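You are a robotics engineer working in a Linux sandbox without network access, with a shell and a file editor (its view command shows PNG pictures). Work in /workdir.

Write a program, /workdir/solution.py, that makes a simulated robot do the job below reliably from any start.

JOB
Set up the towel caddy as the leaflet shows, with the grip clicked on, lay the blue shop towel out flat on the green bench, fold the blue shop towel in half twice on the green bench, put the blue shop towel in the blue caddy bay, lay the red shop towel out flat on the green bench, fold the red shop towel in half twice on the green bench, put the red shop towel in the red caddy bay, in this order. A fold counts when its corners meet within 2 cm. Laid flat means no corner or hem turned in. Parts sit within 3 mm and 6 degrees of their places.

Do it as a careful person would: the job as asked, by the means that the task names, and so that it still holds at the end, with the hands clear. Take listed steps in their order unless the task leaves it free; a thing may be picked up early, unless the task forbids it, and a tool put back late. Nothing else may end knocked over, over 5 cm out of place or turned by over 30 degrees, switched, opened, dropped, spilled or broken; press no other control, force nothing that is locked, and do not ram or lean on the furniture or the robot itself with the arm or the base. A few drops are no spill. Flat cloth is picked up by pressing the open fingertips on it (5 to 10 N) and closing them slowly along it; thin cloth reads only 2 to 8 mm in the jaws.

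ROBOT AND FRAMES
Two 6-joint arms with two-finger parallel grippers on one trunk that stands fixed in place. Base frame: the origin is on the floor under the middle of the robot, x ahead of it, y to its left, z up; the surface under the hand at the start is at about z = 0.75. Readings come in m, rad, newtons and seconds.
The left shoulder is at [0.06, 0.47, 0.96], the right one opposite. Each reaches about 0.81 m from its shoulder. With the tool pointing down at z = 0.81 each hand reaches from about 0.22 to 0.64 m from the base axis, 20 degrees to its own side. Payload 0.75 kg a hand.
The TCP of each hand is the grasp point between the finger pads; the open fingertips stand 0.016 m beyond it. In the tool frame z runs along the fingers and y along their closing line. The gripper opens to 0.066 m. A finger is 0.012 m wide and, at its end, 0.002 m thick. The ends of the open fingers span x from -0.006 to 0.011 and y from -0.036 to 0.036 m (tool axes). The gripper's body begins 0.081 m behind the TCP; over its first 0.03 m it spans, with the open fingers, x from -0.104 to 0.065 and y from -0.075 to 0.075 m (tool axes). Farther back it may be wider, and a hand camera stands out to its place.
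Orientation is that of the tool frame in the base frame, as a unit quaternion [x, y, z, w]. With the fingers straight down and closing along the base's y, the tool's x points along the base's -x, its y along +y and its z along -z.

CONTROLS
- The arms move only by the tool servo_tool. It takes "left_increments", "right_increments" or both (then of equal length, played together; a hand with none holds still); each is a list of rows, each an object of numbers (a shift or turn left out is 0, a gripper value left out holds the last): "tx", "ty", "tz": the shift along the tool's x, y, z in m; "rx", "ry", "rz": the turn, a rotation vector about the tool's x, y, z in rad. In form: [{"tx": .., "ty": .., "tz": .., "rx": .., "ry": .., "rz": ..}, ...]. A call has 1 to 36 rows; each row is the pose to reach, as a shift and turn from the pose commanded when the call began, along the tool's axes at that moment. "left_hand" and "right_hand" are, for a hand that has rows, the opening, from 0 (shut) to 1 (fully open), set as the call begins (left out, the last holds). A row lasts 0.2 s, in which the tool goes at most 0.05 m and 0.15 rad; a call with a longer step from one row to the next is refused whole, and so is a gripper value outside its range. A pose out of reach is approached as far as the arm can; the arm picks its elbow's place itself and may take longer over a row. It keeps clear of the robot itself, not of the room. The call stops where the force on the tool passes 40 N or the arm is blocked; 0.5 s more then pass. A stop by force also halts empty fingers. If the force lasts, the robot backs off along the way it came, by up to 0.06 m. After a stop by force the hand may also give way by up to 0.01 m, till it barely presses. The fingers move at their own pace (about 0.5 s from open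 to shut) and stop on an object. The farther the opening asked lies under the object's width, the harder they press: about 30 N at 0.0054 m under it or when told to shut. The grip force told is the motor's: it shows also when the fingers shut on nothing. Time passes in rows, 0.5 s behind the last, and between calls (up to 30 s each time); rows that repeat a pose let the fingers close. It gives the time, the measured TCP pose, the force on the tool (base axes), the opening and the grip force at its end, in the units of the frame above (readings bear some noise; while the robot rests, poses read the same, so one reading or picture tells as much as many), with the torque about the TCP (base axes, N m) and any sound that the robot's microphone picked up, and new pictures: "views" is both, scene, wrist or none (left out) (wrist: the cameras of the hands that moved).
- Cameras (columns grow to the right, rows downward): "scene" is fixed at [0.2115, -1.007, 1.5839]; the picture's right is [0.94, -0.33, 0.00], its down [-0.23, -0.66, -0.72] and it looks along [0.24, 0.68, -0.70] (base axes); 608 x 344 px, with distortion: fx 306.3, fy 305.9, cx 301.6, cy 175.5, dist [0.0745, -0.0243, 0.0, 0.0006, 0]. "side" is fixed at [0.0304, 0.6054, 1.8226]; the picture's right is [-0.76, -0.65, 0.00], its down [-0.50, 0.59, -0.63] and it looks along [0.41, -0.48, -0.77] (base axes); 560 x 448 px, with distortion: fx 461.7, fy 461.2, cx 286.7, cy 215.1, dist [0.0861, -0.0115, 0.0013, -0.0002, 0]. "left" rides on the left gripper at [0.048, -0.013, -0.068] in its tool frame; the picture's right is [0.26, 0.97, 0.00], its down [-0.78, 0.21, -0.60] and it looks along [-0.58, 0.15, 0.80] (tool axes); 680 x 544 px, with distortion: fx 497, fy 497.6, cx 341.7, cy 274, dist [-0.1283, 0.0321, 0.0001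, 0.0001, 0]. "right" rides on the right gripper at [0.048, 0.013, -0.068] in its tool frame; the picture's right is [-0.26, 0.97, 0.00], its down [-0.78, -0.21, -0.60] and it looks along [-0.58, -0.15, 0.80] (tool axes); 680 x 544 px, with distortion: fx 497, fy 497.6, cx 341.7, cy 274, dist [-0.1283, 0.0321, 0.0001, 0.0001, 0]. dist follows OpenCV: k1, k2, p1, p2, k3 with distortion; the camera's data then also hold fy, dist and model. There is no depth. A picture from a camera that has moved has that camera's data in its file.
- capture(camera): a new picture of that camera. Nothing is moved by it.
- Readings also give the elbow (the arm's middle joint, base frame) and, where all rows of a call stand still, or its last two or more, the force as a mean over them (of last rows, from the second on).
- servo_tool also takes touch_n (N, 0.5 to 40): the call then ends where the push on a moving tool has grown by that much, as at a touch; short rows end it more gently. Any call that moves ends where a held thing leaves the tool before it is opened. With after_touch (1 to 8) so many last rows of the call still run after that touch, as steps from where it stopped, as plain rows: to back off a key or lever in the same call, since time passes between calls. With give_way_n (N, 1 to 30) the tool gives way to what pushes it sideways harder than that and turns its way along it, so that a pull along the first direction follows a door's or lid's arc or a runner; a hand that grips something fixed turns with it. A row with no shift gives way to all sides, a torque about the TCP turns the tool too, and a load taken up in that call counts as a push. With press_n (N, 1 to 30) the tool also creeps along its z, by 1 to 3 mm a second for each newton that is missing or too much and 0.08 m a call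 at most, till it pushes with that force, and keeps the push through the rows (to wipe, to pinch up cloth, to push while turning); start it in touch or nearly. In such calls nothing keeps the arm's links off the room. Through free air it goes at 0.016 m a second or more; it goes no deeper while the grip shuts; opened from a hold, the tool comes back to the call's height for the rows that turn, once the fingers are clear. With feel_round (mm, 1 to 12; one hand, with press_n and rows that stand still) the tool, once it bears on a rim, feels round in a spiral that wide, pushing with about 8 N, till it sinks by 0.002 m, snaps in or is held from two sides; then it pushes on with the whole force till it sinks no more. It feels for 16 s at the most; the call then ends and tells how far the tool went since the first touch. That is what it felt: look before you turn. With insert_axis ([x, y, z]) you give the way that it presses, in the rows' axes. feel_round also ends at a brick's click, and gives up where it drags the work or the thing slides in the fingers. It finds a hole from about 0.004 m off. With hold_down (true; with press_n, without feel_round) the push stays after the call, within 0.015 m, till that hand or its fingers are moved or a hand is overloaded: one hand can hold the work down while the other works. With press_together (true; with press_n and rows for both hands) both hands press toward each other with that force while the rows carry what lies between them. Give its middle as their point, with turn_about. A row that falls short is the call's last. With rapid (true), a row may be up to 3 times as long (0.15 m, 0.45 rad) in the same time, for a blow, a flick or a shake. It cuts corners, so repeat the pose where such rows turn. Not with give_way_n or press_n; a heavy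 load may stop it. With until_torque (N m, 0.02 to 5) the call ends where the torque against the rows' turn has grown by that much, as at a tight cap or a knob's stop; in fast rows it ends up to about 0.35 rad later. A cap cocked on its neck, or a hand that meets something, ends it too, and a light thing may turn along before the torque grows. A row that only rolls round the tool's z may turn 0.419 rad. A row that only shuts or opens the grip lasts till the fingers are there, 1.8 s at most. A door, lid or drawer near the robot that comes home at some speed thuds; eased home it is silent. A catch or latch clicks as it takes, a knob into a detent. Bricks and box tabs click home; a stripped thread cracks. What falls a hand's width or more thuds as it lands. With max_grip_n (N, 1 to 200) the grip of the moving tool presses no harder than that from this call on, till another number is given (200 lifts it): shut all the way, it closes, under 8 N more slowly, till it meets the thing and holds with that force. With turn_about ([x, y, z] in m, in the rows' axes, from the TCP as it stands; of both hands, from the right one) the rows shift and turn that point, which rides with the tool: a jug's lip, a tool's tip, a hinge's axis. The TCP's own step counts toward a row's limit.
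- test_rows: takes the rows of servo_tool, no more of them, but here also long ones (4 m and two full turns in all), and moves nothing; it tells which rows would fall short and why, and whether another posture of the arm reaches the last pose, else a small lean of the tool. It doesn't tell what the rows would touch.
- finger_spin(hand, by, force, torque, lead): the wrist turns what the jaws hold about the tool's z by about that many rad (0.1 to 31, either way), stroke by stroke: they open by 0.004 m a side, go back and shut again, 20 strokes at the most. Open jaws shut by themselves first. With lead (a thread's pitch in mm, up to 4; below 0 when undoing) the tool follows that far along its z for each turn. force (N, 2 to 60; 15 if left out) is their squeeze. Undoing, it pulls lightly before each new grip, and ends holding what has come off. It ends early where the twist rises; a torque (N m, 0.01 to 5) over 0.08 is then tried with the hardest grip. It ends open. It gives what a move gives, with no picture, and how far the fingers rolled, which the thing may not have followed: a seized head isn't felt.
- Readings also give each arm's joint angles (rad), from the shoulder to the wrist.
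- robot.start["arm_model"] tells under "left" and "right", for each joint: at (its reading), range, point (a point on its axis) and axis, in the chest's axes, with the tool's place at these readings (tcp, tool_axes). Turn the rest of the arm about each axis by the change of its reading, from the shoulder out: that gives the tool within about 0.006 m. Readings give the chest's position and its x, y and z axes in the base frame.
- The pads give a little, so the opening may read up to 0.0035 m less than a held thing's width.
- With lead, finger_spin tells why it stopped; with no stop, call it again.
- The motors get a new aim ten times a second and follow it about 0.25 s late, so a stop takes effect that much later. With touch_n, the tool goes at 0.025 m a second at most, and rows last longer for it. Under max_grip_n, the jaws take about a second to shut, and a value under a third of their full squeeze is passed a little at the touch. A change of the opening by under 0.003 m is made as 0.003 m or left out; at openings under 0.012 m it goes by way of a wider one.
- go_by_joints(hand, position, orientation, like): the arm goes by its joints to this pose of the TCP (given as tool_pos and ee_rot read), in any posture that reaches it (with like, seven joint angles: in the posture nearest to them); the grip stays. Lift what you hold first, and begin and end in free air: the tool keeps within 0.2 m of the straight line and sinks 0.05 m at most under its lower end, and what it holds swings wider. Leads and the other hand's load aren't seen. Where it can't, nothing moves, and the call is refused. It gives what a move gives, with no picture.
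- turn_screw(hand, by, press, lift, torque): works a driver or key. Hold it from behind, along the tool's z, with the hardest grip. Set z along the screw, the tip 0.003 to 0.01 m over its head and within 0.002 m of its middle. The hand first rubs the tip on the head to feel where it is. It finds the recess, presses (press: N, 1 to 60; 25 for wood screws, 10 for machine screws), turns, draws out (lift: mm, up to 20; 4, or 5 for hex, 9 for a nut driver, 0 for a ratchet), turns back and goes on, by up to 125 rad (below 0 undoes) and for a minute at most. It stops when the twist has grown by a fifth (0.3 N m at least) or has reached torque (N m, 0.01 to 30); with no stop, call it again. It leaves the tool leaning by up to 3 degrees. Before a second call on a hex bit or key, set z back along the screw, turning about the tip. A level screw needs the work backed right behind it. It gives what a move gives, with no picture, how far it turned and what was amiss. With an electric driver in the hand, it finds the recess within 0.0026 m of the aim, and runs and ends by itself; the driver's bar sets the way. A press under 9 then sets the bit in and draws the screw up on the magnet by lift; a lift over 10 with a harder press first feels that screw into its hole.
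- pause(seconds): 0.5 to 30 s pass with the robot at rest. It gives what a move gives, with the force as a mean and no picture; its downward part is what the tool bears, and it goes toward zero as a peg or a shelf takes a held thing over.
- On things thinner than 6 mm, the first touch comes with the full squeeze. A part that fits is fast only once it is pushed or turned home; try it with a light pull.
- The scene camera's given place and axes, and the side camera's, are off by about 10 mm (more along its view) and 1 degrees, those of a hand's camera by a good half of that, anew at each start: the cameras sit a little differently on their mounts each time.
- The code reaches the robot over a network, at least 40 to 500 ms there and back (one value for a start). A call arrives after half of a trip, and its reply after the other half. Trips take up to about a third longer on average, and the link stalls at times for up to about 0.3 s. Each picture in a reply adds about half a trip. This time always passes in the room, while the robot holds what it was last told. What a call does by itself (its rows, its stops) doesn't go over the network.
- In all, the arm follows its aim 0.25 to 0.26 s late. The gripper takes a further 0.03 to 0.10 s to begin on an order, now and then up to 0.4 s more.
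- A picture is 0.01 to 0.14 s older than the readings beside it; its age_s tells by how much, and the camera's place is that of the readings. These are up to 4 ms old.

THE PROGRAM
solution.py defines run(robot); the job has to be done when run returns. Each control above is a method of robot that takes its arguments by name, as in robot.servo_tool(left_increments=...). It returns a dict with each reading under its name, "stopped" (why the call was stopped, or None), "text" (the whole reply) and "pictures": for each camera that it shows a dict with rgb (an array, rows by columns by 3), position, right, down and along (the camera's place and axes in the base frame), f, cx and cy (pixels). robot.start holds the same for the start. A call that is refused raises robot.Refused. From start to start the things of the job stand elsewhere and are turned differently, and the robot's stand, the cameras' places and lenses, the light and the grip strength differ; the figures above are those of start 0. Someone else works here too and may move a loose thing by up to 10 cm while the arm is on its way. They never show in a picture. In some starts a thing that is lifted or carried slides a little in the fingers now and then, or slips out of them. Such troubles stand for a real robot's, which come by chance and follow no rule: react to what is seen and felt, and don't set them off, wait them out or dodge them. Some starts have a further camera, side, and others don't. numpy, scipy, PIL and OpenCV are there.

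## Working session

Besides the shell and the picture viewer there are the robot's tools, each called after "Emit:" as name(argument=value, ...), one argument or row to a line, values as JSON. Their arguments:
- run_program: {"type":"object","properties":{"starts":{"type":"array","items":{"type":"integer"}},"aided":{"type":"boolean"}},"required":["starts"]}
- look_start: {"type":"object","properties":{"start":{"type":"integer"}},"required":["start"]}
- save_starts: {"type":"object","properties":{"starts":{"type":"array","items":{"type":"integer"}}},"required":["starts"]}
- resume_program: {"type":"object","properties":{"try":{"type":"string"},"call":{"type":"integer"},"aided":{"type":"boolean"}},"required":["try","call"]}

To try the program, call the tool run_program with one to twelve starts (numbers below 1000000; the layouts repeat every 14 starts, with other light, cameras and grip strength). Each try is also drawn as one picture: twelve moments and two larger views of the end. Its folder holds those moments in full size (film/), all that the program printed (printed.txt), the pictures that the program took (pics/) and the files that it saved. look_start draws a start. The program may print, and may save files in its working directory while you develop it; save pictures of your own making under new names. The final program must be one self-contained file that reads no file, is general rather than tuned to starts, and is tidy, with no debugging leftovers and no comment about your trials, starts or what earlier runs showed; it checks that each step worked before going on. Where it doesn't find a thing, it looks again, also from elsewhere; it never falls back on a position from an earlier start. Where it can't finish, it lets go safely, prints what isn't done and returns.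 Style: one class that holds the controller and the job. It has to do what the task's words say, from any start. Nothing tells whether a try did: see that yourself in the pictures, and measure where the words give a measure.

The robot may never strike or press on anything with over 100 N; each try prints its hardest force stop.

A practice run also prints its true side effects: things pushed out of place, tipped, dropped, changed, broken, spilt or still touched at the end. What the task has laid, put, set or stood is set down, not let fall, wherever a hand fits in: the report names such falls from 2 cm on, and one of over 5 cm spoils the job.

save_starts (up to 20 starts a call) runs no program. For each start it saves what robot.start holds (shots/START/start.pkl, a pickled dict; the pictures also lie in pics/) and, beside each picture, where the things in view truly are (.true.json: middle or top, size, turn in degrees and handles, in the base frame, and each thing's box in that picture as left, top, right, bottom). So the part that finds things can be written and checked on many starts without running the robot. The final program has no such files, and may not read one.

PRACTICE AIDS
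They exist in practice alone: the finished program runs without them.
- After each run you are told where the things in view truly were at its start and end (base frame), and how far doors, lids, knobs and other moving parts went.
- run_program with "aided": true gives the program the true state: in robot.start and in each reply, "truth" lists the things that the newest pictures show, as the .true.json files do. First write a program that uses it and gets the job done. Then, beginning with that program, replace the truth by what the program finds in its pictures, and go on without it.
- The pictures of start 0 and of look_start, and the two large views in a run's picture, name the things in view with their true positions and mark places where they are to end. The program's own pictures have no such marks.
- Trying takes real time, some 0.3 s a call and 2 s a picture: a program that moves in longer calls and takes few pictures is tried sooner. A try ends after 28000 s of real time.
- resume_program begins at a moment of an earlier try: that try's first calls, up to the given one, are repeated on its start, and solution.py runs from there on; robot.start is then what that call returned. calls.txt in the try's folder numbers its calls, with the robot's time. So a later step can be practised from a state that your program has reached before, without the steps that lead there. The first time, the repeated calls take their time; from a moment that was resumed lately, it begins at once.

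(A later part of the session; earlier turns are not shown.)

```bash
cd /workdir && ls && wc -l src/*.py
```

```text
__pycache__
base.py
build.py
cal.pkl
cal2.pkl
dev.py
devrun.py
dry.py
dry2.py
exp1.py
exp2.py
exp3.py
fits.pkl
job.py
lf.sh
lg.sh
mont.py
p7_old.txt
pics
pri.pkl
runs
seen.pkl
sh.py
shots
so.py
solution.py
src
ss.py
start0
sv.py
sw.py
t1.py
t10.py
t11.py
t12.py
t13.py
t14.py
t15.py
t16.py
t17.py
t18.py
t19.py
t2.py
t20.py
t21.py
t22.py
t23.py
t24.py
t25.py
t26.py
t3.py
t4.py
t5.py
t6.py
t7.py
t8.py
t9.py
v
vis.py
  182 src/p0_head.py
   77 src/p1_init.py
  184 src/p2_motion.py
  199 src/p3_vision.py
  115 src/p4_calib.py
  306 src/p5_caddy.py
  111 src/p6_towel_vision.py
  401 src/p7_towel.py
 1575 total
```

```bash
cd /workdir && cat src/p0_head.py src/p1_init.py src/p2_motion.py
```

```text
"""Sets up the towel caddy, then flattens, folds and stows the two shop towels.

World coordinates are the robot's base frame. The caddy's frame has its origin on the bench
under the caddy's middle, u along the caddy toward the RED bay, v to the left and z up.
A pose is a pair (position, rotation matrix).
"""
import itertools
from types import SimpleNamespace

import cv2
import numpy as np
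from scipy import ndimage
from scipy.optimize import least_squares
from scipy.spatial.transform import Rotation

HANDS = ("left", "right")
UP = np.array([0.0, 0.0, 1.0])
BENCH_Z = 0.75
JAW = 0.066                      # full opening
FINGERTIP = np.array([0.0039, 0.0, 0.0155])
PAD = FINGERTIP - [0, 0, 0.006]  # where a held part pivots

# Arm: the six live joints among the seven readings, and how stiffly their motors hold (N m/rad).
JOINTS = [0, 1, 3, 4, 5, 6]
STIFFNESS = np.array([80.0, 135.0, 200.0, 30.0, 60.0, 12.0])
ROW_TIME, ROW_SHIFT, ROW_TURN, MAX_ROWS = 0.2, 0.049, 0.147, 36

# Where the hands wait, and their views of the caddy for calibration: the TCP's offset from the
# caddy's middle (m), then yaw, pitch and roll (degrees).
PARKED = {"left": (0.27, 0.40, 1.05), "right": (0.27, -0.45, 1.08)}
CADDY_VIEWS = {
    "right": [(0.04, -0.08, 0.21, 85, 12, 10), (0.01, -0.08, 0.22, 70, -5, 35), (-0.09, 0.12, 0.25, 70, -40, -35),
              (-0.18, 0.04, 0.19, 5, 35, 10), (-0.09, 0.23, 0.20, -30, 30, -35), (-0.01, 0.14, 0.19, -55, 0, -35),
              (0.06, -0.03, 0.34, -110, -40, -25), (-0.14, -0.01, 0.24, -105, -35, 40)],
    "left": [(0.03, 0.48, 0.22, -120, 40, 35), (-0.10, 0.46, 0.38, -125, 10, 50), (-0.15, 0.33, 0.29, -120, -25, 40),
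             (-0.01, 0.39, 0.19, -60, 40, -50), (-0.13, 0.27, 0.27, 0, -35, -50), (-0.13, 0.38, 0.24, 0, -10, -50)]}

# How far the joints' zeros, the camera's place and turn and the shoulder's place and tilt may be off.
CALIBRATION_SPREAD = [0.015] * 3 + [0.06, 0.04, 0.04] + [0.01] * 3 + [0.015] * 3 + [0.005, 0.005, 0.002] + [0.006] * 2

# The caddy, in its own frame.
CADDY_U, CADDY_V, RIM, FLOOR = 0.206, 0.101, 0.045, 0.006
LABELS = {"red": 0.094, "blue": -0.100}
SPARE_SLOT = (0.190, 0.0, FLOOR)

# Looks at the caddy: the place (u, v), the camera's distance and the hand's yaw and pitch (degrees).
SURVEYS = [[(0.10, 0, 0.30, 0, -5), (-0.04, 0, 0.30, 0, -50), (-0.10, 0, 0.28, 0, -28)],
           [(0.08, 0, 0.33, 90, -20), (-0.08, 0, 0.33, 90, -20), (0, 0, 0.33, -80, -20), (0.16, 0, 0.25, 0, -15)],
           [(0, 0, 0.36, 0, -30), (-0.1, 0.2, 0.33, 0, -25), (0.12, 0.2, 0.33, 0, -10), (-0.1, -0.17, 0.3, 0, -25),
            (0.1, -0.17, 0.3, 0, -10)]]
STANDING = [0.01, 0.01, 0.0002, 0.002, 0.002, 0.1]      # how far a standing part may be from a guess

# The parts, in the leaflet's order. Each is a plate across the caddy with its origin in the middle of
# its foot: half of its outline (v, z), its thickness and how its edges are rounded. hold is the height
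# of the fingertips on it and entry its height over the seat where it first meets the caddy. It goes in
# leaning toward +u or -u, so that one edge catches while it slides in from beside its place.
CLIP = dict(outline=[(0.025, 0), (0.025, 0.040)], thick=0.015, rounded=0.0005, hold=0.029, by_ends=True,
            entry=0.030, notch=0.008, feel=2, push=8)
DIVIDER = SimpleNamespace(
    name="divider", colour="brown", outline=[(0.094, 0), (0.094, 0.039), (0.045, 0.060), (0.030, 0.060), (0.030, 0.072)],
    thick=0.008, rounded=0.0, hold=0.050, by_ends=False, pitch=0.0, seat=(0, 0, FLOOR), pause=0.05, entry=0.039,
    notch=0.0, lean=0.26, beside=-0.0025, feel=4, push=4, view=(0.0, 0, 0.27, 0, 5))
GRIP = SimpleNamespace(
    name="grip", colour="grey", outline=[(0.042, 0), (0.042, 0.026)], thick=0.020, rounded=0.003, hold=0.010,
    by_ends=False, pitch=0.0, seat=(0, 0, 0.066), pause=0.0, entry=0.012, notch=0.0, lean=-0.26, beside=-0.003,
    feel=4, push=28, view=(0.02, 0, 0.27, 0, 5))
PARTS = [DIVIDER, GRIP,
         SimpleNamespace(name="red clip", colour="red", pitch=0.1, seat=(0.203, 0, 0.015), pause=-0.17, lean=-0.26,
                         beside=-0.003, view=(0.15, 0, 0.22, 0, 0), **CLIP),
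         SimpleNamespace(name="blue clip", colour="blue", pitch=-0.3, seat=(-0.203, 0, 0.015), pause=0.0, lean=0.26,
                         beside=0.003, view=(-0.15, 0, 0.22, 170, 0), **CLIP)]

# The towels: their side, and the middle of the place where they are laid out and folded.
SIDE = 0.276
WORK = np.array([0.405, -0.015, BENCH_Z])
TOWEL_PLACES = [(0.40, 0.25), WORK[:2], (0.62, 0.05), (0.62, 0.38), (0.28, 0.42), (0.40, -0.38)]
TOWEL_VIEWS = [("right", (0.3, -0.45)), ("left", (0.3, 0.45)), ("left", (-0.5, 0.0))]
INSET = 0.011                    # from a towel's side to the hand on its hem

# The way of a hem that is lifted and laid away from the robot (x, height), and that of a towel
# that hangs from its middle and is drawn down (run and height, as shares of the hanging length).
LIFT = [(-0.075, 0.22), (-0.135, 0.31), (-0.17, 0.30)]
LAY = [(-0.17, 0.27), (-0.12, 0.25), (-0.06, 0.22), (0.0, 0.16), (0.055, 0.085), (0.095, 0.035), (0.135, 0.006)]
DRAPES = [[(0.0, 1.2), (0.16, 1.06), (0.56, 0.97), (0.97, 0.85), (1.33, 0.63), (1.69, 0.33), (1.97, 0.06)],
          [(0.0, 1.27), (0.19, 1.12), (0.67, 1.01), (1.25, 0.87), (1.63, 0.65), (1.97, 0.35), (2.2, 0.07)]]
TUNE = SimpleNamespace(smooth=1, bites=(0.040, 0.066), insets=(0.020, 0.020),
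                       scoop=0.054, tilt=0.05, force=4, release=0.6, steps=12, passes=1)

# The way of a folded towel's spine over the caddy's left side into a bay (v, z), and the looks at the bays.
STOW = [(0.17, 0.15), (0.12, 0.125), (0.06, 0.105), (0.025, 0.08), (-0.005, 0.045), (-0.022, 0.014)]
BAY_VIEWS = {colour: [(u, 0, 0.33, 90, -35), (u, 0, 0.33, -135, -35)] for colour, u in LABELS.items()}


class JobError(Exception):
    """A step could not be finished."""


def turn(vector):
    """Rotation matrix of a rotation vector."""
    return cv2.Rodrigues(np.asarray(vector, float))[0]


def turn_of(matrix):
    """Rotation vector of a rotation matrix."""
    return Rotation.from_matrix(matrix).as_rotvec()


def unit(vector):
    vector = np.asarray(vector, float)
    return vector / (np.linalg.norm(vector, axis=-1, keepdims=True) + 1e-12)


def wrap(angle):
    return (angle + np.pi) % (2 * np.pi) - np.pi


def heading(angle):
    return np.array([np.cos(angle), np.sin(angle), 0.0])


def bearing(vector):
    return float(np.arctan2(vector[1], vector[0]))


def at(point, height):
    """The point above the bench at this height."""
    return np.array([point[0], point[1], BENCH_Z + height])


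def hand_down(yaw, pitch=0.0, roll=0.0):
    """Fingers down, the camera looking toward yaw; pitch leans them ahead, roll to the left."""
    return turn([0, 0, yaw]) @ turn([0, -pitch, 0]) @ turn([roll, 0, 0]) @ np.diag([-1.0, 1.0, -1.0])


def fingertips_at(point, rotation):
    """The tool's pose that puts the fingertips at the point."""
    return np.asarray(point, float) - rotation @ FINGERTIP, rotation


def fingertips_of(pose):
    return pose[0] + pose[1] @ FINGERTIP


def fingertips_over(point, rotation, height=0.0):
    """The tool's pose with the fingertips over the point and their lowest corner at this height."""
    return fingertips_at(at(point, height + 0.005 * abs(rotation[2, 0])), rotation)


def body_of(pose):
    """The corners of a box round the gripper's body."""
    return pose[0] + np.array(list(itertools.product((-0.105, 0.07), (-0.075, 0.075), (-0.081, -0.14)))) @ pose[1].T


def placed(u=0.0, v=0.0, z=0.0):
    return np.array([u, v, z], float), np.eye(3)


def raised(pose, height):
    return pose[0] + height * UP, pose[1]


def compose(a, b):
    return a[0] + a[1] @ b[0], a[1] @ b[1]


def invert(a):
    return -a[1].T @ a[0], a[1].T


def blend(a, b, share):
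    return a[0] + share * (b[0] - a[0]), turn(share * turn_of(b[1] @ a[1].T)) @ a[1]


def nudge(pose, step):
    """The pose shifted and turned in place by a six-vector in the outer frame."""
    return pose[0] + step[:3], turn(step[3:]) @ pose[1]


def gap(a, b):
    """The six-vector that nudges pose a into pose b."""
    return np.r_[b[0] - a[0], turn_of(b[1] @ a[1].T)]


def project(view, camera, points):
    """Pixels of points, for the view's lens at this camera pose."""
    local = (np.reshape(points, (-1, 3)) - camera[0]) @ camera[1]
    x, y = local[:, :2].T / np.maximum(local[:, 2], 1e-3)
    r2 = np.minimum(x * x + y * y, 2.0)
    k1, k2, p1, p2 = view.dist[:4]
    radial = 1 + k1 * r2 + k2 * r2 * r2
    bent = np.c_[x * radial + 2 * p1 * x * y + p2 * (r2 + 2 * x * x),
                 y * radial + p1 * (r2 + 2 * y * y) + 2 * p2 * x * y]
    return bent * view.lens.diagonal()[:2] + view.lens[:2, 2]


def rays(view, pixels):
    """World directions of pixels."""
    flat = cv2.undistortPoints(np.reshape(pixels, (-1, 1, 2)).astype(float), view.lens, view.dist)[:, 0]
    return np.c_[flat, np.ones(len(flat))] @ view.camera[1].T


def on_level(view, pixels, height):
    """Where pixels lie if they are at this height over the bench."""
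    way = rays(view, pixels)
    return view.camera[0] + way * ((BENCH_Z + height - view.camera[0][2]) / way[:, 2:])


def sample(image, pixels):
    """The values of an image or a mask at pixels (a two-dimensional array of them), zero outside."""
    pixels = pixels.astype(np.float32)
    values = cv2.remap(image, pixels[..., 0], pixels[..., 1], cv2.INTER_LINEAR, borderValue=0)
    return values / np.float32(255 if image.ndim == 2 else 1)


def grid(low, high, step, height=0.0):
    """Points over the bench: rows run along x, columns along y."""
    x, y = np.meshgrid(np.arange(low[0], high[0], step), np.arange(low[1], high[1], step), indexing="ij")
    return np.dstack([x, y, np.full_like(x, BENCH_Z + height)])


def pixels_of(view, points):
    """The pixels of a grid of world points; those behind the camera lie far outside."""
    pixels = project(view, view.camera, points).reshape(*points.shape[:-1], 2)
    local = (points - view.camera[0]) @ view.camera[1]
    pixels[np.linalg.norm(local[..., :2], axis=-1) > 1.3 * local[..., 2]] = -100
    return pixels


def chroma(rgb, blur=0.8):
    """Log red/green, log blue/green and brightness."""
    image = cv2.GaussianBlur(rgb.astype(np.float32), (0, 0), blur) + 2
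    return np.log(image[..., 0] / image[..., 1]), np.log(image[..., 2] / image[..., 1]), image.max(2)


def edge(start, end, outward, inside, outside, spacing=0.004):
    """A straight edge of a model, between two kinds of colour."""
    start, end = np.array(start, float), np.array(end, float)
    length = np.linalg.norm(end - start)
    along = np.linspace(0.0015, length - 0.0015, max(3, int(length / spacing)))
    return SimpleNamespace(points=start + along[:, None] * unit(end - start), tangent=unit(end - start),
                           outward=np.array(outward, float), inside=inside, outside=outside)


class TowelJob:
    """The controller of both arms and the job they do."""

    def __init__(self, robot):
        self.robot = robot
        self.state = robot.start
        self.arms = {hand: self.make_arm(hand) for hand in HANDS}
        for hand, arm in self.arms.items():
            picture = robot.start["pictures"][hand]
            arm.command = arm.goal = self.read_pose(hand)
            arm.mount = arm.read_mount = compose(invert(arm.goal), self.read_camera(picture))
            arm.gains = self.white_balance(picture["rgb"])
        self.caddy = self.held = None
        self.laid = 1
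        self.chance = np.random.default_rng(0)

    # ------------------------------------------------------------------ kinematics

    def make_arm(self, hand):
        start = self.robot.start
        model = start["arm_model"][hand]
        chest, axes = np.array(start["chest position"]), np.array(start["chest axes"]).T
        limits = np.array(model["range"])[JOINTS]
        tool = Rotation.from_matrix(axes @ np.array(model["tool_axes"]).T).as_matrix()
        return SimpleNamespace(
            home=np.array(model["at"])[JOINTS], low=limits[:, 0], high=limits[:, 1],
            points=chest + np.array(model["point"])[JOINTS] @ axes.T,
            axes=unit(np.array(model["axis"])[JOINTS] @ axes.T),
            tool=(chest + axes @ np.array(model["tcp"]), tool),
            offset=np.zeros(6), base=(np.zeros(3), np.eye(3)), way=np.zeros(6), opening=1.0, lost=True)

    def forward(self, hand, q):
        """The tool's pose and Jacobian at these joint angles."""
        arm = self.arms[hand]
        (shift, rotation), axes, points = arm.base, [], []
        for axis, point, angle in zip(arm.axes, arm.points, q - arm.home):
            axes.append(rotation @ axis)
            points.append(rotation @ point + shift)
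            rotation = rotation @ turn(axis * angle)
            shift = points[-1] - rotation @ point
        pose = compose((shift, rotation), arm.tool)
        axes = np.array(axes)
        return pose, np.vstack([np.cross(axes, pose[0] - np.array(points)).T, axes.T])

    def inverse(self, hand, pose, seed):
        """Joint angles near the seed for this pose, and how far they miss it."""
        q = np.array(seed, float)
        for _ in range(40):
            now, jacobian = self.forward(hand, q)
            miss = gap(now, pose)
            if np.abs(miss).max() < 1e-5:
                break
            step = np.linalg.solve(jacobian.T @ jacobian + 1e-5 * np.eye(6), jacobian.T @ miss)
            q += step * min(1.0, 0.4 / np.abs(step).max())
        return q, np.abs(miss).max()

    def posture(self, hand, pose, margin=0.06):
        """Elbow-up joint angles for this pose, or None where it is not comfortably in reach."""
        arm = self.arms[hand]
        side = np.sign(arm.axes[0][2])
        wrist = pose[0] - 0.2 * pose[1][:, 2] - arm.points[1]
        if np.linalg.norm(wrist) > 0.6 - margin / 8:
            return None
        azimuth = bearing(wrist)
        roll = wrap(azimuth - bearing(turn([0, 0, -np.pi / 2]) @ pose[1][:, 1]))
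        q, miss = self.inverse(hand, pose, [side * azimuth, 0.3, 1.6, 0.0, 1.3, side * roll])
        inside = (q > arm.low + margin).all() and (q < arm.high - margin).all()
        return q if miss < 1e-4 and inside and q[4] > 0.25 else None

    def read_pose(self, hand):
        rotation = Rotation.from_quat(self.state[hand + "_ee_rot"]).as_matrix()
        return compose(self.arms[hand].base, (np.array(self.state[hand + "_tool_pos"]), rotation))

    def joints(self, hand):
        """The true joint angles: the motors' readings plus their calibrated offsets."""
        seed = np.array(self.state[hand + "_joint angles"])[JOINTS]
        return self.inverse(hand, self.read_pose(hand), seed)[0] + self.arms[hand].offset

    def pose(self, hand):
        return self.forward(hand, self.joints(hand))[0]

    def width(self, hand):
        return self.state[hand + "_gripper_width"]

    # ---------------------------------------------------------------------- motion

    @staticmethod
    def lag(q, way):
        """How far each joint rests from its command after moving that way (sag and friction)."""
        upper, fore, tool = np.sin([q[1] + 0.197, q[1] + q[2], q[1] + q[2] + q[4]])
        rising = [-2.8, -13.8 + 8.9 * upper + 13.5 * fore + 4.9 * tool, -1.0, -2.3, -4.6, -2.9]
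        falling = [2.8, 9.5 + 26.4 * upper + 19.2 * fore + 5.1 * tool, 14.5, 2.3, 3.0, 2.9]
        return (np.array(rising) * (1 + way) + np.array(falling) * (1 - way)) / 2000

    def commands(self, hand, path, forces):
        """Poses to command so that the soft arm follows the path and pushes with the forces."""
        arm = self.arms[hand]
        q = anchor = self.joints(hand)
        way, poses = arm.way.copy(), []
        for pose, force in zip(path, forces):
            q, miss = self.inverse(hand, pose, q)
            if miss > 1e-3 or (q < arm.low).any() or (q > arm.high).any():
                raise JobError(f"the {hand} hand cannot reach {np.round(pose[0], 2)}")
            moved = np.abs(q - anchor) > 0.0008
            way[moved], anchor = np.sign(q - anchor)[moved], np.where(moved, q, anchor)
            bend = self.forward(hand, q)[1][:3].T @ force / STIFFNESS
            poses.append(self.forward(hand, q - arm.offset - self.lag(q, way) + bend)[0])
        return poses, way

    def servo(self, commands, grip=None, **options):
        """Plays commanded poses, as many for each hand. Returns why it stopped early, if it did."""
        queue = [{hand: self.arms[hand].command for hand in commands}]
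        for poses in zip(*commands.values()):
            last, row = queue[-1], dict(zip(commands, poses))
            steps = [gap(last[hand], row[hand]) for hand in commands]
            parts = int(max(max(np.linalg.norm(s[:3]) / ROW_SHIFT, np.linalg.norm(s[3:]) / ROW_TURN)
                            for s in steps) / (2.9 if options.get("rapid") else 1)) + 1
            queue += [{hand: blend(last[hand], row[hand], k / parts) for hand in commands}
                      for k in range(1, parts + 1)]
        for first in range(1, len(queue), MAX_ROWS):
            rows, call = queue[first:first + MAX_ROWS], dict(options)
            for hand in commands:
                arm = self.arms[hand]
                shifts = [compose(invert(arm.command), row[hand]) for row in rows]
                call[hand + "_increments"] = [
                    dict(zip(("tx", "ty", "tz", "rx", "ry", "rz"), map(float, (*p, *turn_of(r)))))
                    for p, r in shifts]
                if grip and hand in grip:
                    call[hand + "_hand"] = arm.opening = float(np.clip(grip[hand], 0, 1))
            self.state = self.robot.servo_tool(**call)
            for hand in commands:
                self.arms[hand].command = rows[-1][hand]
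            stopped = self.state["stopped"] or next(
                (news for news in ("out of reach", "commanded pose") if news in self.state["text"]), None)
            if stopped:
                for hand in commands:
                    self.arms[hand].lost = True
                return stopped
        return None

    def jump(self, hand, pose, q=None):
        """Goes by the joints through free air; this also makes the commanded pose known again."""
        arm = self.arms[hand]
        q = self.posture(hand, pose, 0.02) if q is None else q
        if q is None:
            raise JobError(f"the {hand} hand cannot reach {np.round(pose[0], 2)}")
        way = q - self.joints(hand)
        way = np.sign(way) * (np.abs(way) > 0.003)
        motors = q - arm.offset - self.lag(q, way)
        command = self.forward(hand, motors)[0]
        position, rotation = compose(invert(arm.base), command)
        self.state = self.robot.go_by_joints(
            hand=hand, position=position.tolist(), orientation=Rotation.from_matrix(rotation).as_quat().tolist(),
            like=np.insert(motors, 2, 0.0).tolist())
        arm.command, arm.goal, arm.way, arm.lost = command, pose, way, False

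    def try_jump(self, hand, pose):
        """Jumps to the pose if there is a way, and tells whether there was."""
        try:
            self.jump(hand, pose)
        except (JobError, self.robot.Refused):
            return False
        return True

    def follow(self, paths, grip=None, forces=None, **options):
        """Follows one pose a row with each hand. Returns why it stopped early, if it did."""
        commands = {}
        for hand, path in paths.items():
            arm = self.arms[hand]
            if arm.lost:
                self.jump(hand, self.pose(hand), self.joints(hand))
            push = (forces or {}).get(hand, np.zeros(3))
            commands[hand], arm.way = self.commands(hand, path, np.broadcast_to(push, (len(path), 3)))
            arm.goal = path[-1]
        return self.servo(commands, grip, **options)

    def move(self, routes, speed=0.2, rest=0, **options):
        """Eases each hand through its waypoints (poses, or points at the same orientation)."""
        legs = {}
        for hand, route in routes.items():
            legs[hand] = [self.pose(hand)]
            facing = self.arms[hand].goal[1]
            for stop in route if isinstance(route, list) else [route]:
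                facing = stop[1] if isinstance(stop, tuple) else facing
                legs[hand].append(stop if isinstance(stop, tuple) else (np.array(stop, float), facing))
        times = np.max([[max(np.linalg.norm(step[:3]) / speed, np.linalg.norm(step[3:]) / 0.62, 0.01)
                         for step in map(gap, leg[:-1], leg[1:])] for leg in legs.values()], axis=0)
        marks = np.r_[0, np.cumsum(times)]
        count = int(np.ceil(marks[-1] / ROW_TIME)) + 1
        pace = np.minimum(1, np.minimum(np.arange(count) + 0.6, np.arange(count, 0, -1) - 0.4))
        places = np.interp(np.cumsum(pace) / pace.sum() * marks[-1], marks, np.arange(len(marks)))
        paths = {hand: [blend(leg[k], leg[k + 1], place - k)
                        for place in places for k in [min(int(place), len(leg) - 2)]] + [leg[-1]] * rest
                 for hand, leg in legs.items()}
        return self.follow(paths, **options)

    def hold(self, hands, rows=1, **options):
        """Keeps the commanded poses for some rows, as while the fingers move."""
        return self.servo({hand: [self.arms[hand].command] * rows for hand in hands}, **options)
```

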